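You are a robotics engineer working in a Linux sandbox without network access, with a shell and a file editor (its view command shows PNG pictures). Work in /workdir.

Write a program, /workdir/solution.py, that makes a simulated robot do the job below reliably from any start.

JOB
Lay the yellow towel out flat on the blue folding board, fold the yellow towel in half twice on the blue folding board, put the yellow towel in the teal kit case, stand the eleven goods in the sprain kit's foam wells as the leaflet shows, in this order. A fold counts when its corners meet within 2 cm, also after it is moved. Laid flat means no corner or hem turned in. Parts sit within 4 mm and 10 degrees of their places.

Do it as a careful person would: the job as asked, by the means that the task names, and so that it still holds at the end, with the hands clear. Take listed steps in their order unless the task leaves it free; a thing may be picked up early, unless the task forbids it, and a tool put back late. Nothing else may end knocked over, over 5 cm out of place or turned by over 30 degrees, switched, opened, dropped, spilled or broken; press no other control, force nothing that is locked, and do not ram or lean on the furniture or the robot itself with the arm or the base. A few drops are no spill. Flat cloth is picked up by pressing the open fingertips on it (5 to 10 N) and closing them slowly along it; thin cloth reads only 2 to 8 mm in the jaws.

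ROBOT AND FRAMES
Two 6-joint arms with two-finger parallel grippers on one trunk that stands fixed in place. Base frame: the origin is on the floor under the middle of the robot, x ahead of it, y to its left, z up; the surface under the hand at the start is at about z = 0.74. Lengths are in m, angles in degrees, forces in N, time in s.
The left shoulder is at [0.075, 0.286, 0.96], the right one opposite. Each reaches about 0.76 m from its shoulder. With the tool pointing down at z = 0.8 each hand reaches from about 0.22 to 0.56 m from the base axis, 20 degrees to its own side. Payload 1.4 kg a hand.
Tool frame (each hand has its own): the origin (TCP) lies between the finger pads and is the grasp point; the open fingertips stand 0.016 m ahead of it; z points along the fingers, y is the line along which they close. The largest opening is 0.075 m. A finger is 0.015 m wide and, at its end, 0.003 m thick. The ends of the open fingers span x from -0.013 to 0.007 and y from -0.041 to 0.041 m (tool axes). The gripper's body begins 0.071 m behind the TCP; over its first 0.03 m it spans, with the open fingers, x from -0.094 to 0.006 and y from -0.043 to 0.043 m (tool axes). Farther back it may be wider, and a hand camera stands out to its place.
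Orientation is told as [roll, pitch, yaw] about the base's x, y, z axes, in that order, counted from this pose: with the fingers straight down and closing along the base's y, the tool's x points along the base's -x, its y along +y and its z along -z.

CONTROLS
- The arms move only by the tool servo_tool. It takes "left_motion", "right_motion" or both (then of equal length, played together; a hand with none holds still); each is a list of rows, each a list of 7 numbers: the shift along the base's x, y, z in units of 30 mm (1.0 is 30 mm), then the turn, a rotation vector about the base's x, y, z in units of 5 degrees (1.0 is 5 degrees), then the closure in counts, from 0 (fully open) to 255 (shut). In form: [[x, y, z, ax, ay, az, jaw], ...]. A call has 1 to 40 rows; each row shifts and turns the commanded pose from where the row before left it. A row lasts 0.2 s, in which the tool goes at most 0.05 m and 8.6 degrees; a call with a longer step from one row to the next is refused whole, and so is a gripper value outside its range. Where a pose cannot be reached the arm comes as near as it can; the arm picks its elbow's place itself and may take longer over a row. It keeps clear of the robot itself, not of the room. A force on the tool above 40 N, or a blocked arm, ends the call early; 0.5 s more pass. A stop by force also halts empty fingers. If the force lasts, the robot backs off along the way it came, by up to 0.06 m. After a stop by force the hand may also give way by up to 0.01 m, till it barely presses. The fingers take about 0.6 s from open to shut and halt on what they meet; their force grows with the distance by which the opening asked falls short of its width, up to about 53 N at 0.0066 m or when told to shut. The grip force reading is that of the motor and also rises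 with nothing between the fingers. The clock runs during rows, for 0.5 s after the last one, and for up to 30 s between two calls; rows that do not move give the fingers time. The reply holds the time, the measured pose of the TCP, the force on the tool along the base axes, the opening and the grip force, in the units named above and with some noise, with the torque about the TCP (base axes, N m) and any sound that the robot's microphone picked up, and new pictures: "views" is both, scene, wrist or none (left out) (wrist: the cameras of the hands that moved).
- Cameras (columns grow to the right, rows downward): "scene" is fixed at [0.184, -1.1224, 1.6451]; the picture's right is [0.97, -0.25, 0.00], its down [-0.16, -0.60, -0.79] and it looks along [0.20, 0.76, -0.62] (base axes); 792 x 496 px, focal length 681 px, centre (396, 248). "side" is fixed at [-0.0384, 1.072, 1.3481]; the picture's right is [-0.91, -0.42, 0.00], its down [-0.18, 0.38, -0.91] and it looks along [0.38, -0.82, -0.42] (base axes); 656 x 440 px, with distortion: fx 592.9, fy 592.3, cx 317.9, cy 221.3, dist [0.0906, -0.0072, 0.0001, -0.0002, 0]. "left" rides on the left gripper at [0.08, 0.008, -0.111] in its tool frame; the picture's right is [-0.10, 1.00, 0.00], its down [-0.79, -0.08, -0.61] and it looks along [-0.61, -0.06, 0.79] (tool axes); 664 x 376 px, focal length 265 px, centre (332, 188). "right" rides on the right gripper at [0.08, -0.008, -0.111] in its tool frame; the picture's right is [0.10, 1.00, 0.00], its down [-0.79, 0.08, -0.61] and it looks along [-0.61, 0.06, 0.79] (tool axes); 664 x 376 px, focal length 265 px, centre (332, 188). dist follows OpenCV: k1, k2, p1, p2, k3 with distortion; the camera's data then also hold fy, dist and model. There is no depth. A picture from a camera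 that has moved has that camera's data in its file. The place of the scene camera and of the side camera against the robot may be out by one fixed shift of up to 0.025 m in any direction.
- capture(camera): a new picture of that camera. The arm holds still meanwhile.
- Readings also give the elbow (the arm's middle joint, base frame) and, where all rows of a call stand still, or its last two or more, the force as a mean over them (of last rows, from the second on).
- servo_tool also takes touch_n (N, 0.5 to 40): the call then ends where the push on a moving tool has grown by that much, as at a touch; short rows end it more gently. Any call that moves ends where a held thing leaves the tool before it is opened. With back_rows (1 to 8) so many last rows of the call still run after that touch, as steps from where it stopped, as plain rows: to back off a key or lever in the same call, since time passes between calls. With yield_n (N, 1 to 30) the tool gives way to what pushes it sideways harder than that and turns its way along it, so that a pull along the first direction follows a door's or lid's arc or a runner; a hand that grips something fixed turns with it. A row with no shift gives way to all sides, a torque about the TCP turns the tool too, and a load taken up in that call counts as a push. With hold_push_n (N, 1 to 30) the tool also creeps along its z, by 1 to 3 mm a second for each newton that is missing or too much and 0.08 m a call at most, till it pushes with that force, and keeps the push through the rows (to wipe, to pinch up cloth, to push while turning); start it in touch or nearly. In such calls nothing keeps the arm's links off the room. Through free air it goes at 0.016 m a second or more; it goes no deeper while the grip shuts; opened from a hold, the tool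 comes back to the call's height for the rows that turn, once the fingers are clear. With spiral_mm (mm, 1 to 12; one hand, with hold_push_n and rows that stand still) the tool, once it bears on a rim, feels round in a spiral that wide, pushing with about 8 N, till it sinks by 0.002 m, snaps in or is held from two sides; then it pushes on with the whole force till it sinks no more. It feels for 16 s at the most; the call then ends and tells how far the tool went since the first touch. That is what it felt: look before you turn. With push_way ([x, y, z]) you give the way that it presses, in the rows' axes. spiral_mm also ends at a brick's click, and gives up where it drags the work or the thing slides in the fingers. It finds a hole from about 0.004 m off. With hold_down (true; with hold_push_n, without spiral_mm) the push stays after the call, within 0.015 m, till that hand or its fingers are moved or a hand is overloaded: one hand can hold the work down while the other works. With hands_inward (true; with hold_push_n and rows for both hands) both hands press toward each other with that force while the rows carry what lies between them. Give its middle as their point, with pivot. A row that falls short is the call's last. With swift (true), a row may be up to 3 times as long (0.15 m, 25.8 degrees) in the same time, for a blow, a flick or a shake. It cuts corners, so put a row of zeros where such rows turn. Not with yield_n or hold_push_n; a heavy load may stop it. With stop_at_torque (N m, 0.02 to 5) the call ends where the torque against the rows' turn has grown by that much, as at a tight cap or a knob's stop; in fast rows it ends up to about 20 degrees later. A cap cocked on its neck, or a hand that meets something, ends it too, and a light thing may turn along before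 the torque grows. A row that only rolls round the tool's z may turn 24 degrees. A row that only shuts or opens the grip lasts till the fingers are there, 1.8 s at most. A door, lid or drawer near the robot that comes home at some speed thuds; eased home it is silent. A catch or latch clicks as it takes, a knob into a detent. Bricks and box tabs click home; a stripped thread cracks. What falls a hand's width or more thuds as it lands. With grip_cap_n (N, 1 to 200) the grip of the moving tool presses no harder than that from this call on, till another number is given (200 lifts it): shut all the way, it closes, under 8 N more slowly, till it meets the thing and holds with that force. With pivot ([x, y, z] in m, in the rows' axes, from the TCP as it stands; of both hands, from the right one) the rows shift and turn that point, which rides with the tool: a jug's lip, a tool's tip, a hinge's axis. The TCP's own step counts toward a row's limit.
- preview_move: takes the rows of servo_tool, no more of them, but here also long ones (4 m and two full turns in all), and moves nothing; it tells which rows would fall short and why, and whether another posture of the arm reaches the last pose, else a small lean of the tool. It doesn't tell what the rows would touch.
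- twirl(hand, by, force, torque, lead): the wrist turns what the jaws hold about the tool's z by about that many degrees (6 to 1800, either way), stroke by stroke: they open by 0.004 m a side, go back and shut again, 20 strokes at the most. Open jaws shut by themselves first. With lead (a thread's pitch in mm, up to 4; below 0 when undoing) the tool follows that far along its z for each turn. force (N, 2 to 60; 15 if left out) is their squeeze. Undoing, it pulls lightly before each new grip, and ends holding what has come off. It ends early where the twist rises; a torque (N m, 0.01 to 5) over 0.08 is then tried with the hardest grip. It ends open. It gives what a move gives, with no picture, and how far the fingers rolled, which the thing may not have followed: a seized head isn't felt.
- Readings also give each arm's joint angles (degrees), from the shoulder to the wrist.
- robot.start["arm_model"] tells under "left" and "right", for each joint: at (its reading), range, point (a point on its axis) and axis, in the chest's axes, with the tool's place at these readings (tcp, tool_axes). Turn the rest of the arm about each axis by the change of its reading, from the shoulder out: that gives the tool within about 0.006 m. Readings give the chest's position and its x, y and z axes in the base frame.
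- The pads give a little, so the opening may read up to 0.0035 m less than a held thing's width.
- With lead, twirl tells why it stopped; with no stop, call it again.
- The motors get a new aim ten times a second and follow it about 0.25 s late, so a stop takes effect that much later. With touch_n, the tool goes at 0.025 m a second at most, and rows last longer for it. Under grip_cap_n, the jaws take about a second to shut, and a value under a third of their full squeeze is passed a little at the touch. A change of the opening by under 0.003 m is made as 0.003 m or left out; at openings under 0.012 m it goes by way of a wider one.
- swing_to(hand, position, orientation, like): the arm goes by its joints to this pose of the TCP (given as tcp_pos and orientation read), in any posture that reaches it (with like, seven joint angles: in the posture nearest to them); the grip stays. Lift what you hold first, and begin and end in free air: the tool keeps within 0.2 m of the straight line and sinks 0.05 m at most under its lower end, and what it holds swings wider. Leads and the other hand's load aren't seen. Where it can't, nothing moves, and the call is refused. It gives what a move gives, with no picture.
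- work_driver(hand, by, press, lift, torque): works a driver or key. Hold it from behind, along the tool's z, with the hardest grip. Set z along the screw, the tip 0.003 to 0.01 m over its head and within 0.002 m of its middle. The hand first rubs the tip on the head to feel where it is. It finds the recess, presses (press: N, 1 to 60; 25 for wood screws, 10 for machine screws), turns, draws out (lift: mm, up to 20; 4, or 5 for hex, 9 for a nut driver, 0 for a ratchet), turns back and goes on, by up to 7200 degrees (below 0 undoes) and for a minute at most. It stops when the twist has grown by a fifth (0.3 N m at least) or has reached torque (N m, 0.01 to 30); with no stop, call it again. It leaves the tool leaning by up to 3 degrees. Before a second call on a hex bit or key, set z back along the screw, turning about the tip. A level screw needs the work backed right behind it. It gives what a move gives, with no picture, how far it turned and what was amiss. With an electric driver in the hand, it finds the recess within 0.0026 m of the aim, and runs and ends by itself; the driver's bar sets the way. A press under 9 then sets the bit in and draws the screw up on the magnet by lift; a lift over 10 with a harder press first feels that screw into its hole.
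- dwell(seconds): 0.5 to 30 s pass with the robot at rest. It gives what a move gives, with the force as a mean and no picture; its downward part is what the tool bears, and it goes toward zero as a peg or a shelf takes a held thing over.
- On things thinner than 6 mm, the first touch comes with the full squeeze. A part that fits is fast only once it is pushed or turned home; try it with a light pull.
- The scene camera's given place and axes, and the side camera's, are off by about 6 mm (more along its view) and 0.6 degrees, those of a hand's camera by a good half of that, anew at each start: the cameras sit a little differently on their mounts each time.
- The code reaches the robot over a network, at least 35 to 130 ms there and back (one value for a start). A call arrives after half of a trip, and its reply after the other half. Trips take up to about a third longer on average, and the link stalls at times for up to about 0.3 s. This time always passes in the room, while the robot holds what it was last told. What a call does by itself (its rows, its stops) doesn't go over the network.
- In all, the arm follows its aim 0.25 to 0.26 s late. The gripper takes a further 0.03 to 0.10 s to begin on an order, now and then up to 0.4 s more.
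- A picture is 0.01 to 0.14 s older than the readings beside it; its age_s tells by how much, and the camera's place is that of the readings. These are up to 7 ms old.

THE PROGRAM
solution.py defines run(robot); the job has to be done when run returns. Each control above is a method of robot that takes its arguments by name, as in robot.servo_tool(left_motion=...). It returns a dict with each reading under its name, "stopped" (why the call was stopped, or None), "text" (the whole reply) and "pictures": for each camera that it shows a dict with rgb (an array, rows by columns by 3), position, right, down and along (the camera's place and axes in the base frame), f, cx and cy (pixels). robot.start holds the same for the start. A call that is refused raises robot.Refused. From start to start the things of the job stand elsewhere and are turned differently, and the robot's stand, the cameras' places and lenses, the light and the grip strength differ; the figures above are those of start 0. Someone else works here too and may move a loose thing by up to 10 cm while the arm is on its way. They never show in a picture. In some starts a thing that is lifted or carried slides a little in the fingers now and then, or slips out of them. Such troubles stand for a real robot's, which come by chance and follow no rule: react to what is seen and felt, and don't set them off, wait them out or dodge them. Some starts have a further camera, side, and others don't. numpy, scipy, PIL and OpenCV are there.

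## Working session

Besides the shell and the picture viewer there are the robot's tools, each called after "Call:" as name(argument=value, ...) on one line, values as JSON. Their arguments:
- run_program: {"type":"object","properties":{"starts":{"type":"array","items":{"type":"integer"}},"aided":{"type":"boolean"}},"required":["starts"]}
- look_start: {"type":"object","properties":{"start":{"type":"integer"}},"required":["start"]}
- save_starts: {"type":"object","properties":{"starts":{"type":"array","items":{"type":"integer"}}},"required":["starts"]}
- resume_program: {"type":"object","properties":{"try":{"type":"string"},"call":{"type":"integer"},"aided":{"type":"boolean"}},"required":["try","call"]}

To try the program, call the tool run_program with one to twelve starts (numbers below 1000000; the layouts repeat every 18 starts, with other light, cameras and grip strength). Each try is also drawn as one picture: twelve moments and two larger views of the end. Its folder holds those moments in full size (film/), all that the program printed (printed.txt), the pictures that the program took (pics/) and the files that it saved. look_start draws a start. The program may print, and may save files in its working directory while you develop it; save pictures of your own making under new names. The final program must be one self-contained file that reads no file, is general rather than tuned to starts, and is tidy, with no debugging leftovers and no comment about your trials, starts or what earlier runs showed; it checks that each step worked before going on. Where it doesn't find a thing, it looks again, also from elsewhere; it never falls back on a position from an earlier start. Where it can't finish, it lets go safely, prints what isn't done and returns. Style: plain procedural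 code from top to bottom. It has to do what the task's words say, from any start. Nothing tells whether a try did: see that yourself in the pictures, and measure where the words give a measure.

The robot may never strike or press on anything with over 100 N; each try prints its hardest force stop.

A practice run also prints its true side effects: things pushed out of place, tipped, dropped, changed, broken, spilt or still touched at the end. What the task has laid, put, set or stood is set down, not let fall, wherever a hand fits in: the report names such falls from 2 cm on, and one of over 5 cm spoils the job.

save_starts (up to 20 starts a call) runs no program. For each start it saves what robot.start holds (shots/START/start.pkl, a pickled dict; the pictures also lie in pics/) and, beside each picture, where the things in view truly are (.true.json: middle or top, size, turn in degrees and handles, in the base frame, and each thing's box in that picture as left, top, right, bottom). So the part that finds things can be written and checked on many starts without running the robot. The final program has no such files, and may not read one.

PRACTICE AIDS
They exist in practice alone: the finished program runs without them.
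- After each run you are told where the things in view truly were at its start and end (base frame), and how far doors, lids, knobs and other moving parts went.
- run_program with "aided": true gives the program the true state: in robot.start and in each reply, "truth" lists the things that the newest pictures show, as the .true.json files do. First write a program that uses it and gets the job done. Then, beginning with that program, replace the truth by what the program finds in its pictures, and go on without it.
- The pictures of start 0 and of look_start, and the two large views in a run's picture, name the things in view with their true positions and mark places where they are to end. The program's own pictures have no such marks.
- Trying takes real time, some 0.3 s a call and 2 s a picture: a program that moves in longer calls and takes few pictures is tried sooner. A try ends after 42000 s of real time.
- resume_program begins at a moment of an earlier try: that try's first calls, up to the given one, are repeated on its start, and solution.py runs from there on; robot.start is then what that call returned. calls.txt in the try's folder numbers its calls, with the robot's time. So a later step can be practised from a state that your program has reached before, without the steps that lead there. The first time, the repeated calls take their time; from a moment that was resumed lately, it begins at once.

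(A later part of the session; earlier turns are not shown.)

```bash
cd /workdir; cat src/d_cloth_sight.py; echo ------; cat carrydev.py; echo -----; cat towdev.py; echo ----; cat devlib.py; echo ----; cat harness.py
```

```text
# -------------------------------------------------------------------------------------- seeing the towel

TOWEL_SIDES, MAP_STEP = np.array([0.27, 0.30]), 0.0015


def towel_shape(views, layers=1):
    """The towel's outline as points 2 mm apart, anticlockwise, and which of them were clearly seen."""
    grid = level_grid(S.x[BOARD] - [0, 0.1, 0], BOARD_HALF + [0.1, 0.2], MAP_STEP)
    towel, ground, sure = np.zeros((3,) + grid.shape[:2], bool)
    for view in views:
        free = np.zeros(grid.shape[:2], bool)
        for z in (BOARD_Z, BOARD_Z + min(0.007 * layers - 0.0035, 0.02)):
            uv = project(view, at_height(grid, z))
            seen, yellow = in_sight(view, uv), sample(view.yellow, uv) > 0.45
            towel |= seen & yellow
            free |= seen & ~yellow & (sample(grow(view.blue | view.teal | view.pale, 2), uv) > 0.5)
        ground |= free
        sure |= free & (sight_error(view.pose[0], at_height(grid, BOARD_Z)) < 0.007)
    patches = ndimage.label(grow(grow(towel & ~ground, -2), 2))[0]
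    sizes = np.bincount(patches.ravel(), minlength=2)[1:]
    if sizes.max() * MAP_STEP ** 2 < 0.02 * TOWEL_SIDES.prod():
        return None
    mask = ndimage.binary_fill_holes(towel & ~ground & grow(patches == sizes.argmax() + 1, 4))
    cells = max(cv2.findContours(mask.astype(np.uint8), cv2.RETR_EXTERNAL, cv2.CHAIN_APPROX_NONE)[0], key=len)[:, 0]
    line = ndimage.gaussian_filter1d(grid[cells[:, 1], cells[:, 0]], 1, axis=0, mode="wrap")
    run = np.r_[0, np.cumsum(norm(np.diff(line, axis=0)))]
    even = np.arange(0, run[-1], 0.002)
    clear = grow(sure, 3)[cells[:, 1], cells[:, 0]]
    return SimpleNamespace(outline=np.c_[np.interp(even, run, line[:, 0]), np.interp(even, run, line[:, 1])],
                           clear=np.interp(even, run, clear) > 0.5,
                           spread=mask.sum() * MAP_STEP ** 2 / TOWEL_SIDES.prod(), views=views)


def cross(a, b):
    return a[..., 0] * b[..., 1] - a[..., 1] * b[..., 0]


def corner_at(shape, index):
    """The outline at an index as a corner: its point, its two hems, and whether it is a clean right angle."""
    tip, middles, hems, waves = shape.outline[index], [], [], []
    for side in (1, -1):
        points = np.take(shape.outline, index + side * np.arange(4, 21), 0, mode="wrap")
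        middles.append(points.mean(0))
        hems.append(unit(points[9:].mean(0) - points[:8].mean(0)))
        waves.append(np.abs(cross(points - middles[-1], hems[-1])).max())
    meeting = middles[0] + hems[0] * cross(middles[1] - middles[0], hems[1]) / max(cross(*hems), 1e-3)
    sharp = norm(meeting - tip) < 0.008 and cross(*hems) > np.cos(20 * DEG)
    clean = sharp and max(waves) < 0.003 and np.take(shape.clear, index + np.arange(-12, 13), mode="wrap").all()
    return SimpleNamespace(point=meeting if sharp else tip, hems=hems, index=index, clean=clean)


def corners_of(shape):
    """Every clearly seen place where the outline bends sharply outward."""
    ahead, behind = (np.roll(shape.outline, count, 0) - shape.outline for count in (-10, 10))
    bend = np.pi - (heading_of(behind) - heading_of(ahead)) % (2 * np.pi)
    peaks = (bend == ndimage.maximum_filter1d(bend, 21, mode="wrap")) & (bend > 35 * DEG) & shape.clear
    return [corner_at(shape, index) for index in np.flatnonzero(peaks)]


def outermost(shape, scores):
    """The corner of the outline that scores highest, clean ones being preferred."""
    best = np.where(shape.clear, scores, scores - 1).argmax()
    rivals = [c for c in corners_of(shape) if scores[c.index] > scores[best] - (0.025 if c.clean else 0.008)]
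    return max(rivals, key=lambda c: scores[c.index] + 0.02 * c.clean, default=corner_at(shape, best))


def bulge(shape, a, b):
    """How far the outline strays from the straight line on its way from one corner to the next."""
    points = np.roll(shape.outline, -a.index, 0)[:(b.index - a.index) % len(shape.outline) + 1]
    return np.abs(cross(points - a.point, unit(b.point - a.point))).max()


def four_corners(shape):
    """The outline's near right, far right, far left and near left corners."""
    yaw = wrap(cv2.minAreaRect(shape.outline.astype(np.float32))[2] * DEG, np.pi / 2)
    return [outermost(shape, shape.outline @ direction(yaw + turn * DEG)) for turn in (-135, -45, 45, 135)]


def sides_of(corners):
    points = np.array([corner.point for corner in corners])
    return norm(np.roll(points, -1, 0) - points)


def lies_flat(shape):
    corners = four_corners(shape)
    missing = min((np.tile(order, 2) - sides_of(corners) for order in (TOWEL_SIDES, TOWEL_SIDES[::-1])), key=norm)
    return (all(corner.clean for corner in corners) and missing.max() < 0.016 and shape.spread > 0.94
            and max(bulge(shape, corners[i - 1], corners[i]) for i in range(4)) < 0.012)


def folded_as(shape, size, slack):
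    """Whether the outline is a full rectangle that is about this deep and this long."""
    corners = four_corners(shape)
    way = heading_of(corners[2].point + corners[3].point - corners[0].point - corners[1].point)
    extent = np.ptp(to_frame(np.array([0, 0, way - np.pi / 2]), shape.outline), axis=0)
    return ((extent - size < slack).all() and (extent - size > -0.02).all()
            and shape.spread * TOWEL_SIDES.prod() > 0.8 * extent.prod())


def survey_towel(hand, points, layers=1, wanted=None):
    """Look at some points, then from elsewhere until the wanted part of the towel's outline is clear."""
    views, tried = [], []
    for _ in range(6):
        views.append(look_at(hand, at_height(points, BOARD_Z), BOARD_Z + 0.13, tried))
        shape = towel_shape(views, layers)
        if shape is None:
            points = patch(S.x[BOARD][:2] + [0, (0, -0.3, 0.15)[len(views) % 3]], 0.18)
            continue
        unclear = ~shape.clear & (wanted(shape.outline) if wanted else True)
        if unclear.sum() < 5:
            break
        points = np.vstack([shape.outline[unclear][::4] + 0.015 * direction(a * np.pi / 2) for a in range(4)])
    if shape is None:
        raise Stuck("the towel is not to be seen")
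    return shape


def look_again(hand, corner, layers=1, within=0.03):
    """A corner as a hand's camera sees it from where it is now, or None where it shows none."""
    shape = towel_shape([look(hand)], layers)
    found = [c for c in corners_of(shape) if norm(c.point - corner.point) < within] if shape else []
    return min(found, key=lambda c: norm(c.point - corner.point), default=None)
------
# dev: carry experiments. V2 = drag by the crease into the bay, V1 = carry by the hems back to the board
DEV.slide=None
@wrapper('work_jaws')
def _(old,widths,**options):
    g=DEV.slide
    if g is None or 'hold_push_n' not in options: return old(widths,**options)
    w=np.asarray(widths['left']);along=(w[0]-np.maximum(np.r_[w[1:],0],.013))/2;steps=np.diff(np.r_[0,along])[:,None]*g.inward
    done=send({'left':np.c_[steps/.03,np.zeros((len(w),3)),[jaw_count(x) for x in w]]},**options)
    S.aim['left']=shifted(S.aim['left'],steps.sum(0)) if done else forward('left',S.q['left']);S.jaw['left']=0;S.doubt['left'][:,0,0]+=(2*DEG)**2
    return done
def pinch_crease(shape,pin):
    width=.058
    for close_look in (True,False):
        corners=four_corners(shape);far,near=corners[1].point,corners[0].point
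        way=heading_of(corners[2].point+corners[3].point-far-near);middle=shape.outline.mean(0)
        local=to_frame(np.r_[middle,way],shape.outline);edge=local[np.abs(local[:,1])<.012,0].min()
        grip=cloth_grip('left',middle+edge*direction(way),way,width,width/2-.005,4)
        if close_look:
            hover({'left':grip});shape=towel_shape(shape.views+[look('left')],4)
    DEV.slide=grip if pin else None
    try: pinch({'left':grip})
    finally: DEV.slide=None
    return np.r_[middle,way-np.pi/2],grip
def drag(shape,pin):
    first,grip=pinch_crease(shape,pin);P('lift',CT(),'tip-spot',((grip.tip[:2]-grip.spot)*1000).round())
    watch('scene',tip_of('left'),.13,'lift')
    spot=to_frame(first,grip.spot)-[0,.012]
    bay=np.r_[from_frame(S.x[CASE],BAY_MIDDLE),S.x[CASE][2]]
    def go(stops,stride): lead({'left':[(at_height(from_frame(bay,spot+[0,back]),BOARD_Z+z),grip.heading+bay[2]-first[2],0.0) for back,z in stops]},stride)
    go([(.2,.045),(.13,.06)],.02);watch('scene',tip_of('left'),.13,'rim');P('rim',CT())
    go([(.07,.055),(.02,.04),(0,.028)],.015);watch('scene',tip_of('left'),.13,'in');P('in',CT())
    let_go(['left'],-.015*direction(bay[2]+np.pi/2))
def carry_hem(shape,goal,low):
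    corners,grip=pinch_side(shape,1,0.035,4,0.058);P('lift',CT())
    depth,length=sides_of(corners).reshape(2,2).mean(0);hang=length-.02
    first=np.r_[corners[2].point,heading_of(corners[2].point-corners[3].point)]
    def lead_in(frame,stops,stride):
        lead({'left':[(at_height(from_frame(frame,to_frame(first,grip.tip)-[0,right]),BOARD_Z+z),grip.heading+frame[2]-first[2],share*grip.roll) for right,z,share in stops]},stride)
    lead_in(first,[(0.3*hang,0.7*hang,0.5),(0.7*hang,hang+0.01,0),(0.8*hang,hang+0.05,0)],0.02)
    lead_in(goal,[(hang+0.015,hang+0.05,0),(hang+0.015,hang+0.015,0),(hang-0.025,hang-0.02,0),(0.3*hang,0.5*hang,0.5),(0.01,low+.015,1),(0,low,1)],[.025]+[0.015]*5)
    watch('scene',tip_of('left'),.13,'hem');P('in',CT())
    let_go(['left'],0.025*direction(goal[2]+np.pi/2))
def put_in_case(shape):
    find_case('right');park('right');c=four_corners(shape);home=np.r_[S.x[BOARD][:2]+[.08,.1],0.0]
    for k in range(9):
        try:
            P('TRY',k)
            if to_frame(S.x[BOARD],shape.outline.mean(0))[1]>-.2:
                pin=(start_no()+k//2)%3>0;P('V2 pin',pin);points=patch(from_frame(S.x[CASE],BAY_MIDDLE),.1);drag(shape,pin)
            else:
                P('V1');points=patch(home[:2]-.07,.1);carry_hem(shape,home,.036)
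        except Missed:
            give_up_grips();points=patch(shape.outline.mean(0),.12)
        shape=survey_towel('left',points,4)
        if xygap()[5]>55: break
    raise Stuck('trials over')
-----
# dev wrappers for the towel: log every survey / pinch / miss with the truth
LIMIT=[88*60]
def slim(v): return dict(camera=v.camera,rgb=v.rgb.astype(np.uint8),pose=v.pose,f=v.f,centre=v.centre,hidden=v.hidden>0,located=v.located,gain=(cv2.GaussianBlur(v.rgb,(0,0),.7)[100,300]+2)/v.shade[100,300])
def xygap():
    C=corners_true();D=norm((C[:,None]-C)[...,:2])*1000;return np.sort(D[np.triu_indices(4,1)]).round().astype(int)
def CT(): return ((corners_true()-[0,0,.746])*1000).round().astype(int).tolist()
def wrapper(name):
    def deco(f):
        old=globals()[name];globals()[name]=lambda *a,**k:f(old,*a,**k)
    return deco
DEV=SimpleNamespace(stage=-1,n=0)
@wrapper('survey_towel')
def _(old,hand,points,layers=1,wanted=None):
    if wanted is None and time.time()-S.robot.t0>LIMIT[0]: raise Stuck('dev time')
    shape=old(hand,points,layers,wanted);T=true_towel();NOTE[0]+=1;tag=('tail' if hand=='right' else 'apex') if wanted else 'bay' if layers==4 and shape.outline[:,1].mean()<S.x[BOARD][1]-.2 else 'L%d'%layers
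    r=cv2.minAreaRect(shape.outline.astype(np.float32))
    P('\n[%s m%d c%d t%d r%d sp%.2f/%s v%s]'%(tag,NOTE[0],S.robot.n,S.reply['clock'],(time.time()-S.robot.t0)/60,shape.spread,T['lies_open'],''.join(str(int(v.located)) for v in shape.views)),*((xygap()[[1,5]],CT(),np.round(r[1],3)) if layers>1 else ()))
    cv2.imwrite('m%02d.png'%NOTE[0],map_image(shape,[c.point for c in corners_of(shape) if c.clean],T,'%d.%d %s %s'%(start_no(),NOTE[0],tag,T['lies_open']))[...,::-1])
    if wanted is None:
        extra=[]
        if layers>1 and shape.spread<.6:
            c=four_corners(shape)[2].point
            try: extra=[slim(look_at('left',at_height(patch(c-.025,.045),BOARD_Z+.015),BOARD_Z+.075,[]))]
            except Stuck: pass
        pickle.dump(dict(views=[slim(v) for v in shape.views],extra=extra,T=T,x=S.x,layers=layers,size=getattr(S,'size',None)),open('s%02d.pkl'%NOTE[0],'wb'));snapshot('snap%03d.pkl'%S.robot.n) if layers>1 or shape.spread>.94 else 0
    return shape
@wrapper('press_and_close')
def _(old,grips):
    old(grips);P('close',*['%s %.1f t%d'%(h[0],opening(h)*1000,np.arccos(-g.pose[1][2,2])/DEG) for h,g in grips.items()])
@wrapper('pinch')
def _(old,grips):
    old(grips);S.robot.capture(camera='scene');P('held',*['%s %.1f d%s'%(h[0],opening(h)*1000,np.sort((norm(corners_true()-tip_of(h))*1000).round().astype(int))[:2]) for h in grips])
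@wrapper('give_up_grips')
def _(old):
    P('MISSED',sys.exc_info()[1],(S.reply['stopped'] or '')[:70],re.findall(r'out of reach[^\n]*',S.reply['text'])[:1],[opening(h) for h in HANDS]);old()
@wrapper('flip')
def _(old,grips,goals,layers,stagger):
    P('flip',layers,[(h[0],(g.corner*1000).round(),((g.spot-g.corner)*1000).round(),(goals[h].point*1000).round()) for h,g in grips.items()]);DEV.flip=goals;old(grips,goals,layers,stagger)
@wrapper('let_go')
def _(old,hands,sweep=(0,0)):
    if DEV.__dict__.get('flip'):
        S.robot.capture(camera='scene');P('end',[(h[0],(tip_of(h)*1000).round(),(DEV.flip[h].point*1000).round()) for h in hands if h in DEV.flip],CT());DEV.flip=None
    old(hands,sweep)
import re
----
import sys,os,pickle,traceback
from harness import *
np.set_printoptions(precision=3,suppress=True,linewidth=220)
F=open('dev.txt','w') if '/runs/' in os.getcwd() else sys.stdout
def P(*a): print(*a,file=F,flush=True)
def start_no(): return int(os.getcwd().split('start')[-1].split('_')[0])
def true_towel():
    T=[t for t in (S.robot.truth or []) if 'towel' in t['name']]
    return T[0] if T else None
def map_image(shape,marks=(),T=None,title=''):
    g=level_grid(from_frame(S.x[CASE],BAY_MIDDLE) if 'bay' in title else S.x[BOARD],.23,.0015)[::-1,::-1];im=np.zeros(g.shape[:2]+(3,),np.float32)
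    for v in shape.views[::-1]:
        uv=project(v,at_height(g,BOARD_Z+.002));m=in_sight(v,uv);im[m]=sample(v.rgb,uv)[m]
    im=np.ascontiguousarray(im.astype(np.uint8));px=lambda p:tuple(np.round((g[0,0]-np.asarray(p)[:2])[::-1]/.0015).astype(int).tolist())
    for p,c in zip(shape.outline[::2],shape.clear[::2]): cv2.circle(im,px(p),0,(0,255,0) if c else (255,0,255))
    for p in marks: cv2.drawMarker(im,px(p),(255,255,255),0,9)
    if T:
        for k,p in enumerate(T['own_corners']): cv2.circle(im,px(p),4,(255,0,0));cv2.putText(im,'%d:%d'%(k,p[2]*1000-746),tuple(np.array(px(p))+5),0,.35,(255,255,255))
    cv2.putText(im,title,(3,12),0,.42,(255,80,80));return im
NOTE=[0]
def note(tag,shape=None,marks=()):
    T=true_towel();NOTE[0]+=1
    P(tag,'call',S.robot.n,'t',S.reply['clock'],'real %d'%(time.time()-S.robot.t0),'open',[opening(h) for h in HANDS],'spread %.2f views %s clear %.2f'%(shape.spread,[int(v.located) for v in shape.views],shape.clear.mean()) if shape else '',T and (T['lies_open'],T['own_corners']))
    if shape is not None: cv2.imwrite('m%02d.png'%NOTE[0],map_image(shape,marks,T,'%d %s %s'%(start_no(),tag,T and T['lies_open']))[...,::-1])
def snapshot(path=None):
    d={k:v for k,v in S.__dict__.items() if k!='robot'};d['_truth']=S.robot.truth;d['_n']=S.robot.n
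    d['reply']={k:v for k,v in d['reply'].items() if k not in('pictures','arm_model')}
    pickle.dump(d,open(path or 'snap%03d.pkl'%S.robot.n,'wb'));P('snapshot',S.robot.n)
def restore(robot,path):
    S.__dict__.clear();d=pickle.load(open('/workdir/runs/'+path,'rb'));S.robot=robot;robot.truth=d.pop('_truth');robot.n=d.pop('_n');S.__dict__.update(d)
def run_no(): return int(os.path.basename(os.getcwd()).split('_')[0])
def shot(cam,tag):
    p=S.robot.capture(camera=cam)['pictures'][cam];NOTE[0]+=1;im=np.ascontiguousarray(p['rgb'][...,::-1])
    if cam in HANDS: im=im[68:,178:486]
    cv2.putText(im,'%d %s %s'%(run_no(),cam,tag),(3,12),0,.42,(80,80,255));cv2.imwrite('m%02d.png'%NOTE[0],im)
def corners_true(): return np.array(true_towel()['own_corners'])
def report(tag,hands):
    S.robot.capture(camera='scene')
    P('  ',tag,[(h,np.sort((norm(corners_true()-tip_of(h))*1000).round())[:2],opening(h)) for h in hands])
def gaps(tag,shape):
    C=corners_true();D=norm(C[:,None]-C)*1000
    r=cv2.minAreaRect(shape.outline.astype(np.float32))
    P('GAPS',tag,np.sort(D[np.triu_indices(4,1)]).round(),'xy',np.sort(norm((C[:,None]-C)[...,:2])[np.triu_indices(4,1)]*1000).round()[[1,5]],((C-[0,0,.746])*1000).round().astype(int).tolist(),'rect',np.round(r[1],4),'sides',sides_of(four_corners(shape)))
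def resume(robot,snap,n=None):
    restore(robot,snap);take_readings(robot.start)
    if n: robot.n=n
    for h in HANDS:
        S.aim[h]=forward(h,S.q[h]);S.doubt[h][:,0,0]+=(2*DEG)**2;S.jaw[h]=OPEN if opening(h)>.07 else opening(h) if opening(h)>.012 else 0
def wide(cam,tag):
    p=S.robot.capture(camera=cam)['pictures'][cam];NOTE[0]+=1;im=np.ascontiguousarray(p['rgb'][...,::-1])
    im=im[100:300,232:432] if cam in HANDS else im
    im=cv2.resize(im,(308,308),interpolation=cv2.INTER_CUBIC)
    cv2.putText(im,'%d %s %s'%(run_no(),cam,tag),(3,12),0,.42,(80,80,255));cv2.imwrite('m%02d.png'%NOTE[0],im)
def watch(cam,point,half,tag):
    v=make_view(cam,S.robot.capture(camera=cam)['pictures'][cam]);NOTE[0]+=1
    uv=project(v,np.asarray(point,float));r=max(half*v.f/norm(point-v.pose[0]),12)
    im=cv2.resize(cv2.getRectSubPix(v.rgb,(int(2*r),int(2*r)),tuple(uv.tolist())),(308,308),interpolation=cv2.INTER_CUBIC).clip(0,255).astype(np.uint8)[...,::-1].copy()
    cv2.putText(im,'%d %s %s'%(run_no(),cam,tag),(3,12),0,.42,(80,80,255));cv2.imwrite('m%02d.png'%NOTE[0],im)
def full(cam,tag):
    p=S.robot.capture(camera=cam)['pictures'][cam];NOTE[0]+=1;im=cv2.resize(np.ascontiguousarray(p['rgb'][:300,150:514,::-1]),(308,308),interpolation=cv2.INTER_AREA)
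    cv2.putText(im,'%d %s %s'%(run_no(),cam,tag),(3,12),0,.42,(80,80,255));cv2.imwrite('m%02d.png'%NOTE[0],im)
----
import pickle,time,json
class Rec:
    """dev only: logs calls"""
    def __init__(s,robot):
        s.r=robot;s.start=robot.start;s.Refused=robot.Refused;s.n=0;s.f=open('log.pkl','wb');pickle.dump(('start',{},robot.start),s.f);s.t0=time.time();s.truth=robot.start.get('truth')
    def __getattr__(s,name):
        def call(**kw):
            r=getattr(s.r,name)(**kw);s.n+=1
            q=dict(r);q['real']=time.time()-s.t0
            if r.get('truth'): s.truth=r['truth']
            pickle.dump((name,kw,q),s.f);s.f.flush()
            if r.get('stopped'): print('   call',s.n,'stopped:',r['stopped'])
            return r
        return call
def readlog(path):
    out=[]
    with open(path,'rb') as f:
        while True:
            try: out.append(pickle.load(f))
            except EOFError: return out
```

```bash
cd /workdir; cat src/g_goods.py
```

```text
# --------------------------------------------------------------------------------------- planning a grip
# A hold is the right tool's pose in a good's axes. A place is a foot and axes that a good is to have.

PAD = np.array([0.001, 0.0, 0.010])
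GRIP_DEPTH = {"bandage": 0.016, "jar": 0.013, "can": 0.022, "roll": 0.005, "box": 0.017, "vial": 0.015}
HEADINGS, TILTS = np.arange(0, 360, 7.5) * DEG, np.arange(-60, 101, 2.5) * DEG
FINGER_GAP = 0.006


def distance_to(good, points):
    half = half_size(good.kind)
    local = (points - good.foot) @ good.axes - half * UP
    if good.kind == "box":
        return outside_box(local, half)
    return outside_box(stack(norm(local[..., :2]), local[..., 2]), half[1:])


def finger_points(width):
    """Points all over the two fingers, in the tool's axes."""
    rings = FINGER.reshape(4, 4, 3)
    rings = np.vstack([np.linspace(a, b, count, endpoint=False) for a, b, count in zip(rings, rings[1:], (4, 3, 2))]
                      + [rings[3:]])
    backs = np.linspace(rings[:, 1], rings[:, 3], 5).reshape(-1, 3)
    points = np.vstack([rings[:, 0], backs]) + [0, width / 2, 0]
    return np.vstack([points, points * [1, -1, 1]])


def body_points():
    """Points on the underside of the right hand's body and round its camera, in the tool's axes."""
    palm = stack(*combinations(np.linspace(-0.094, 0.006, 6), np.linspace(-0.045, 0.045, 6), [-0.06]))
    back = stack(*combinations([-0.094, 0.006], np.linspace(-0.045, 0.045, 4), [-0.08, -0.1, -0.13, -0.16]))
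    camera = S.mount["right"][0] + stack(*combinations(*[(-0.012, 0.012)] * 3))
    return np.vstack([palm, back, camera, S.mount["right"][0] - np.outer([0.03, 0.05], [1, 0, 0])])


def placed(points, pose):
    return pose[0][..., None, :] + points @ np.swapaxes(pose[1], -1, -2)


def goods_gap(points, but):
    """The least distance from each set of points to all the goods but one."""
    near = [good for good in S.goods if good is not but and norm(points[..., :2] - good.foot[:2]).min() < 0.12]
    return np.min([np.full(points.shape[:-2], 0.05)] + [distance_to(good, points).min(-1) for good in near], 0)


def ground_gap(points):
    return (points[..., 2] - ground_under(points)).min(-1)


def leaflet_line():
    """The leaflet stands beyond this x and leans away from the robot."""
    return S.x[BOARD][0] + BOARD_HALF[0] + 0.02


def crowding(gap, wanted):
    return np.where(gap > 0, 3 * np.maximum(1 - gap / wanted, 0) ** 2, np.inf)


def holds_on(kind, depth, short):
    """The holds on a good, some way below its top and short of its middle, for each tilt and each heading."""
    headings = np.arange(4) * np.pi / 2 if kind == "box" else HEADINGS
    axes = attitude(headings, TILTS[:, None])
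    return (GOODS[kind][1] - depth) * UP - axes @ PAD - short * at_height(axes[..., 2], 0.0), axes


def width_of(kind, hold):
    """How wide a good is between the fingers."""
    return 2 * np.where((kind == "box") & (np.abs(hold[1][..., 0, 1]) > 0.7), BOX_HALF[0], GOODS[kind][0])


def pose_at(place, hold):
    return place.foot + turned(place.axes, hold[0]), place.axes @ hold[1]


def hold_costs(good, place, holds, gap):
    """What it costs to have holds on a good at places, with the fingers `gap` from its sides."""
    tcp, axes = pose_at(place, holds)
    axes = np.broadcast_to(axes, tcp.shape + (3,))
    q, above = (joints_for("right", (tcp + rise * UP, axes)) for rise in (0, 0.08))
    cost = np.maximum(2 * strain_of("right", q), strain_of("right", above))
    cost += crowding(np.minimum(body_gap("right", q), body_gap("right", above)), 0.016) * 0.7
    widths = np.broadcast_to(width_of(good.kind, holds), cost.shape)
    farthest = max(leaflet_line(), place.foot[..., 0].max() + 0.03)
    for width in np.unique(widths):
        for part, air in ((finger_points(width + 2 * gap), 0.0), (body_points(), 0.007)):
            pick = np.isfinite(cost) & (widths == width)
            if pick.any():
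                points = placed(part, (tcp[pick], axes[pick]))
                ahead = (farthest + 0.35 * (points[..., 2] - TABLE_Z) - points[..., 0]).min(-1)
                cost[pick] += crowding(goods_gap(points, good) - air, 0.009) + crowding(ahead, 0.006) / 3
                cost[pick] += crowding(ground_gap(points) - air + 0.005, air + 0.006) / 2
    sight = np.linspace(S.mount["right"][0], PAD + 0.02 * UP, 12)[2:-2]
    return cost + 0.7 * (goods_gap(placed(sight, (tcp, axes)), good) < 0.006)


def well_place(index):
    foot = at_height(from_frame(S.x[CASE], WELLS[index][1]), FLOOR_Z)
    return SimpleNamespace(foot=foot, axes=rot_z(S.x[CASE][2]))


def entry(index, ways):
    """The places by which a good enters its well: leaning toward a way, low edge first, on to the wall, upright."""
    kind, well = WELLS[index][0], well_place(index)
    lean, bias = (16 if kind == "vial" else 12) * DEG, 0.004 if kind == "box" else 0.003
    dip = lean * norm(half_size(kind)[:2]) / np.sqrt(2) * (1.35 if kind == "box" else 1)
    way = rot_z(ways + S.x[CASE][2])
    stops = [(-bias, dip + 0.009, 1), (-bias, dip + 0.0025, 1), (-bias, -0.0015, 1), (0.002, -0.0045, 1),
             (0.003, -0.008, 0.35), (0.001, FLOOR_Z - FOAM_Z, 0)]
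    return [SimpleNamespace(foot=at_height(well.foot, FOAM_Z + z) + along * way[..., 0],
                            axes=way @ rot_y(share * lean) @ rot_z(-ways)) for along, z, share in stops]


def entry_costs(good, index, holds):
    """The ways in which a good may lean into a well, and what each costs with each of some holds."""
    ways = (np.arange(4) + 0.5) * np.pi / 2 if good.kind == "box" else np.arange(8) * np.pi / 4
    place = entry(index, ways[:, None])[3]
    skin = placed(np.vstack([points for _, points, _ in surface(good.kind, 0.004)]), (place.foot, place.axes))
    sideways = direction(ways) @ holds[1][:, :2, 1].T
    return ways, hold_costs(good, place, holds, 0) + crowding(goods_gap(skin, good), 0.004) - 0.5 * sideways ** 2 + 0.5


def free_spots(good):
    """The roomiest spots on the table at three distances that suit the right hand, and what each costs."""
    spots = at_height(level_grid((0.42, -0.35), (0.12, 0.18), 0.03).reshape(3, -1, 2), TABLE_Z)
    room = np.minimum(goods_gap(spots[..., None, :] + 0.01 * UP, good),
                      outside_box(to_frame(S.x[CASE], spots), CASE_HALF) - 0.02)
    costs = crowding(room - GOODS[good.kind][0], 0.025) + 30 * norm(spots[..., :2] - [0.38, -0.36]) ** 2
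    return spots[range(3), costs.argmin(1)], costs.min(1)


def plan_move(good, index=None):
    """The cheapest way to move a good to a well or else to a free spot: its cost and the holds at both ends."""
    spots = [(resting(good.kind, spot[:2], 0, 0), cost) for spot, cost in zip(*free_spots(good))]
    if posture_of(good):
        spots += [(resting(good.kind, spots[0][0].foot[:2], side * 110 * DEG, posture_of(good)), 3) for side in (1, -1)]
    best = SimpleNamespace(cost=np.inf)
    for depth, short, extra in ((1, 0, 0), (0.45, 0, 1.5), (0.3, 0.009 if good.kind == "box" else 0.004, 4)):
        if best.cost < extra:
            break
        holds = holds_on(good.kind, max(depth * GRIP_DEPTH[good.kind], 0.002), short)
        taking = hold_costs(good, good, holds, FINGER_GAP) + extra + 1 - good.match
        for tcp, axes in S.missed:
            alike = np.trace(axes.T @ good.axes @ holds[1], axis1=-2, axis2=-1) > 1 + 2 * np.cos(20 * DEG)
            taking += 0.8 * alike * (norm(pose_at(good, holds)[0] - tcp) < 0.03)
        taking += ((TILTS[:, None] - 12 * DEG) / (50 * DEG if index is None else 25 * DEG)) ** 2
        taking += 20 * (good.axes @ holds[1])[..., 2, 1] ** 2
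        turns = np.arange(taking.shape[1])
        turns = np.abs(wrap(turns - turns[:, None], len(turns)))
        changes = np.where((good.kind == "box") & (turns % 2 == 1) & (index is not None), np.inf, 0.003 * turns)
        for place, cost in spots if index is None else [(well_place(index), 0)]:
            pairs = taking[:, :, None] + hold_costs(good, place, holds, 0.0025)[:, None] + changes + cost
            costs = pairs.min(1)
            pick = np.unravel_index(np.argsort(costs, None)[:80], costs.shape)
            costs = costs[pick]
            if index is not None:
                costs += entry_costs(good, index, (holds[0][pick], holds[1][pick]))[1].min(0)
            if costs.min() < best.cost:
                tilt, last = np.array(pick)[:, costs.argmin()]
                first = pairs[tilt, :, last].argmin()
                take, leave = ((holds[0][tilt, i], holds[1][tilt, i]) for i in (first, first if index is None else last))
                best = SimpleNamespace(cost=costs.min(), good=good, index=index, take=take, leave=leave)
    return best


def plan_for(index):
    """The next move toward filling a well: straight there, or by way of a free spot where the grip is awkward."""
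    loose = [good for good in S.goods if good.well is None]
    fitting = [good for good in loose if good.kind == WELLS[index][0]]
    best = min((plan_move(good, index) for good in fitting), key=lambda plan: plan.cost)
    neighbours = [good for good in loose if any(0 < norm(good.foot - other.foot) < 0.09 for other in fitting)]
    for goods, limit in ((fitting, 2.9), (neighbours, 99)):
        if best.cost > limit:
            plans = [plan_move(good) for good in goods if not good.shifted]
            best = min([best] + plans, key=lambda plan: plan.cost + 1.5 * (plan is not best))
    if not np.isfinite(best.cost):
        see_goods(look_from_above(at_height(patch(fitting[0].foot, 0.04), TABLE_Z + 0.03), S.looked_from, 0.88))
        if len(S.looked_from) > 4:
            raise Stuck(f"there is no way to take the {WELLS[index][0]}")
        raise Missed("a good seems out of reach")
    return best


# ------------------------------------------------------------------------------------- handling the goods

def cross_over(pose, width):
    """Take the right hand to a pose: up, over all that stands in the way and clear of the leaflet, and down."""
    now, held = tool_pose("right"), S.held
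    points = [finger_points(max(width, opening("right"))), body_points()]
    points = np.vstack(points + ([(outline_points(held.kind) - held.hold[0]) @ held.hold[1]] if held else []))
    turning = norm(vector_of(pose[1] @ now[1].T)) > 30 * DEG or norm(pose[0] - now[0]) > 0.05
    for height in np.arange(0, 0.25, 0.012) + min(now[0][2], pose[0][2]):
        ends = [(np.array([np.clip(0.21, x, x + 0.02), y, max(z, height)]), axes) for (x, y, z), axes in (now, pose)]
        inner = [(np.r_[np.clip(place[0], 0.23, leaflet_line() - 0.11), place[1:]], axes) for place, axes in ends]
        route = [ends[0], *(inner if turning else []), ends[1]]
        across = np.vstack([np.linspace(joints_for("right", a), joints_for("right", b),
                                        3 * int(np.ceil(way_between("right", a, b) / 0.035)) + 1)[1:]
                            for a, b in zip(route, route[1:])] + [joints_for("right", ends[1])] * 3)
        swept = placed(points, real_pose("right", S.x[PART["right"]], across, S.play["right"], S.slack["right"]))
        if min(goods_gap(swept, held).min(), ground_gap(swept).min()) > 0.014:
            break
    rise = paths_through({"right": [ends[0]]}, 0.025)["right"]
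    sink = [joints_for("right", blend(ends[1], pose, share))
            for share in shares_of(way_between("right", ends[1], pose), 0.025, True)]
    path = rise + list(across[2:-3:3]) + sink
    done = pursue({"right": path}, {"right": np.where(np.arange(len(path)) < len(rise), S.jaw["right"], width)})
    check_hold()
    return done


def check_hold():
    """Keep the held good's pose up to date with the hand, and notice when it has slipped out."""
    good = S.held
    if good:
        tcp, axes = tool_pose("right")
        good.axes = axes @ good.hold[1].T
        good.foot = tcp - good.axes @ good.hold[0]
        if opening("right") < 0.5 * width_of(good.kind, good.hold):
            S.held, S.search = None, tcp[:2]
            forget(good)
            raise Missed("a good has slipped out")


def look_at_goods():
    """A picture by the right hand, with the seated goods following the case and the held one the hand."""
    check_hold()
    view = look("right")
    check_hold()
    for good in S.goods:
        if good.well is not None:
            vars(good).update(vars(well_place(good.well)))
    return view


def look_from_above(points, tried, lowest=0.92):
    pose = viewpoint("right", points, lowest, tried)
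    tried.append(pose[0])
    cross_over(pose, OPEN)
    return look_at_goods()


def missing_kinds():
    known = [good.kind for good in S.goods]
    return [kind for kind in GOODS if known.count(kind) < [each for each, _ in WELLS].count(kind)]


def find_goods():
    """Look over the table from one place after another, beginning where one went missing, till all are known."""
    spots, tried, rounds = [], [], 0
    while missing_kinds():
        if not len(spots):
            if rounds == 3:
                raise Stuck("not to be found: " + ", ".join(missing_kinds()))
            spots = level_grid((0.48, -0.3 + 0.1 * rounds), (0.3, 0.26 + 0.16 * rounds), 0.04).reshape(-1, 2)
            spots, rounds = at_height(spots, TABLE_Z + 0.03), rounds + 1
        middle = spots[norm(spots[:, :2] - S.search).argmin()]
        view = look_from_above(spots[norm(spots - middle) < 0.17], tried)
        see_goods(view, missing_kinds() if S.handled or rounds > 1 else ())
        seen = in_sight(view, project(view, spots)) & (norm(spots - view.pose[0]) < 0.45)
        spots = spots[~seen & (norm(spots - middle) > 0.05)]


def headroom(good):
    """How far the hand has to rise from its hold for the fingertips to clear a good."""
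    return placed(outline_points(good.kind), (good.foot, good.axes))[:, 2].max() + 0.014


def take(plan):
    """Grip a good after a close look at it."""
    good, width = plan.good, float(width_of(plan.good.kind, plan.take))
    S.handled, S.search = True, good.foot[:2]
    for _ in range(2):
        pose = pose_at(good, plan.take)
        rise = headroom(good) - (pose[0] + pose[1] @ FINGERTIPS)[2]
        cross_over(shifted(pose, rise * UP), width + 2 * FINGER_GAP)
        see_goods(look_at_goods())
        if not any(each is good for each in S.goods):
            raise Missed("a good is not where it was")
        if norm(pose_at(good, plan.take)[0] + rise * UP - tool_pose("right")[0]) < 0.012:
            break
    if not np.isfinite(hold_costs(good, good, (plan.take[0][None], plan.take[1][None]), FINGER_GAP - 0.002)).all():
        raise Missed("there is no room for the fingers")
    pose = pose_at(good, plan.take)
    pursue(paths_through({"right": [shifted(pose, (rise - 0.006) * UP)]}, 0.01))
    settle({"right": shifted(pose, (rise - 0.006) * UP)}, 0.003)
    if glide({"right": [pose]}, 0.01) and norm(tool_pose("right")[0] - pose[0]) < 0.008:
        work_jaws({"right": [0, 0]}, grip_cap_n=14 if good.kind == "box" else 18, free=False)
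    if not -0.0055 < opening("right") - width < 0.004:
        work_jaws({"right": [width + 2 * FINGER_GAP] * 3}, free=False)
        pursue(paths_through({"right": [shifted(tool_pose("right"), rise * UP)]}, 0.012))
        S.missed.append(pose)
        forget(good)
        raise Missed("the fingers did not close on the good")
    off, across = good.axes.T @ (tool_pose("right")[0] - pose[0]), plan.take[1][:, 1]
    off = plan.leave[1] @ plan.take[1].T @ (off - across * (off @ across))
    good.hold, good.doubt, S.held = (plan.leave[0] + off, plan.leave[1]), 2.5 if stands(good) else 6, good
    check_hold()


def look_in_hand():
    """See how the held good really sits between the fingers."""
    view, good = look_at_goods(), S.held
    tcp, axes = tool_pose("right")
    across, up = axes[:, 1], good.axes[:, 2]
    for doubt, turn in np.array([(good.doubt, 0.14), (11, 0.3)]) * (0.6 if good.kind == "roll" else 1):
        shifts = [0.0015 * doubt * up, 0.0011 * doubt * np.cross(across, up), 0.002 * across]
        seen = fit_good(good, [view], shifts, [turn * across], tcp + axes @ PAD)
        if seen.match > 0.42 and seen.shown > 0.25:
            good.hold, good.doubt = (seen.axes.T @ (tcp - seen.foot), seen.axes.T @ axes), 1
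            break
    check_hold()
    return view


def release():
    """Press the held good home, open the fingers as far as there is room, and lift them off."""
    good, width = S.held, float(width_of(S.held.kind, S.held.hold))
    bear_down(["right"], 2)
    check_hold()
    gap = np.clip(goods_gap(placed(finger_points(width), tool_pose("right")), good) - 0.003, 0.0028, FINGER_GAP)
    work_jaws({"right": [width + 2 * gap] * 3}, free=False)
    S.held = None
    pursue(paths_through({"right": [shifted(tool_pose("right"), (headroom(good) - tip_of("right")[2]) * UP)]}, 0.01))


def set_down():
    """Stand the held good on a free spot, or lay it there with its top toward the robot if the hold allows no more."""
    good = S.held
    spots, costs = free_spots(good)
    turns = rot_z(HEADINGS) @ np.array([np.eye(3), good.axes])[:, None, None]
    feet = spots[:, None] - (outline_points(good.kind) @ turns[..., 2, :, None]).min(-2) * UP
    costs = costs[:, None] + hold_costs(good, SimpleNamespace(foot=feet, axes=turns), good.hold, FINGER_GAP)
    costs = np.minimum(costs, 99) + 20 * (1 - turns[..., 2, 2]) + 4 * turns[..., 0, 2]
    askew, spot, heading = np.unravel_index(costs.argmin(), costs.shape)
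    place = SimpleNamespace(foot=feet[askew, spot, heading], axes=turns[askew, 0, heading])
    cross_over(shifted(pose_at(place, good.hold), 0.016 * UP), 0)
    look_in_hand()
    glide({"right": [shifted(pose_at(place, good.hold), -0.002 * UP)]}, 0.005, free=False)
    release()
    lying, S.search = posture_of(good), middle_of(good)[:2]
    place = resting(good.kind, S.search, heading_of(good.axes[:, 2 if lying else 0]), lying)
    vars(good).update(vars(place), shifted=not lying)
    see_goods(look_at_goods())


def shows_case(view):
    """Whether a picture has the case, or the goods in it, where they are thought to be."""
    looks = [agreement(good, view) for good in S.goods if good.well is not None]
    return view.case_seen or any(shown > 0.3 and match > 0.35 for shown, match in looks)


def has_entered(good, index):
    """Whether the whole foot of the held good is down in a well."""
    rim = placed(outline_points(good.kind), (good.foot, good.axes))[:16]
    return rim[:, 2].max() < FOAM_Z - 0.004 and norm((good.foot - well_place(index).foot)[:2]) < 0.006


def seat(index):
    """Lower the held good into a well, trying other ways of leaning it until it is seen to be in."""
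    good, failures = S.held, 0
    for _ in range(6):
        ways, costs = entry_costs(good, index, (good.hold[0][None], good.hold[1][None]))
        choice = (costs[:, 0] + failures).argmin()
        if not np.isfinite(costs[choice, 0]):
            break
        cross_over(pose_at(entry(index, ways[choice])[0], good.hold), 0)
        if not shows_case(look_in_hand()):
            cross_over((at_height(tool_pose("right")[0], 0.94), tool_pose("right")[1]), 0)
            find_case("right")
            continue
        stops = [pose_at(place, good.hold) for place in entry(index, ways[choice])]
        if norm(stops[0][0] - tool_pose("right")[0]) > 0.015:
            continue
        glide({"right": stops[1:2]}, 0.006)
        settle({"right": stops[1]}, 0.002)
        glide({"right": stops[2:]}, 0.005, free=False)
        look_in_hand()
        if has_entered(good, index):
            home = shifted(tool_pose("right"), min(FLOOR_Z - good.foot[2], 0) * UP)
            glide({"right": [home if stands(good) else pose_at(well_place(index), good.hold)]}, 0.005, free=False)
            release()
            vars(good).update(vars(well_place(index)), well=index)
            return S.filled.add(index)
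        failures = failures + 0.7 * (np.arange(len(ways)) == choice)
        pursue(paths_through({"right": [shifted(tool_pose("right"), 0.016 * UP)]}, 0.006), free=False)
    raise Missed("a good does not go into its well")


def sits_well(good, views):
    """Whether pictures show a good upright and down in its well."""
    seen = fit_good(good, views, np.eye(3) * 0.002, np.eye(3)[:2] * 0.1, good.foot + 0.01 * UP)
    off, sight = 2 * (middle_of(seen) - middle_of(good)) + good.foot - seen.foot, unit(good.foot - views[-1].pose[0])
    leeway = 1.3 if len(views) > 1 else 1
    return (seen.shown > 0.3 and seen.match > 0.36 / leeway and abs(seen.foot[2] - FLOOR_Z) < 0.0042 * leeway
            and seen.axes[2, 2] > np.cos((12 if good.kind == "roll" else 8) * DEG * leeway)
            and norm(off - sight * (off @ sight)) < 0.0048 * leeway)


def check_seated(good, view):
    """Make sure that a good sits in its well, looking from elsewhere if in doubt; if not, it counts as loose again."""
    views, tried = [view], []
    for _ in range(3):
        if sits_well(good, views):
            return
        tried += list(tool_pose("right")[0] + np.vstack([np.eye(3), -np.eye(3)]) * 0.04)
        views.append(look_from_above(at_height(patch(good.foot, 0.06), FOAM_Z + 0.02), tried, 0.88))
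    if not sits_well(good, views[1:]):
        seen = fit_good(good, views, np.eye(3) * 0.007, np.eye(3)[:2] * 0.3)
        S.filled.remove(good.well)
        vars(good).update(vars(seen), well=None, shifted=False, distance=0.0)
        if seen.match < 0.4:
            S.search = good.foot[:2]
            forget(good)


def stand_goods():
    """Fill the wells in the leaflet's order, and look at them all once more at the end."""
    S.search, S.handled, S.missed, S.looked_from = np.array([0.4, -0.3]), False, [], []
    park("left")
    find_case("right")
    for _ in range(4 * len(WELLS)):
        try:
            if S.held:
                set_down()
            find_goods()
            if len(S.filled) < len(WELLS):
                plan = plan_for(min(set(range(len(WELLS))) - S.filled))
                take(plan)
                if plan.index is not None:
                    seat(plan.index)
                    check_seated(plan.good, look_at_goods())
            else:
                view = look_from_above(at_height(from_frame(S.x[CASE], patch((0.1, 0), (0.06, 0.11))), FOAM_Z), [])
                for good in [good for good in S.goods if good.well is not None]:
                    check_seated(good, view)
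                if len(S.filled) == len(WELLS):
                    return
        except Missed:
            continue
    raise Stuck("the goods do not come to stand in their wells")
```

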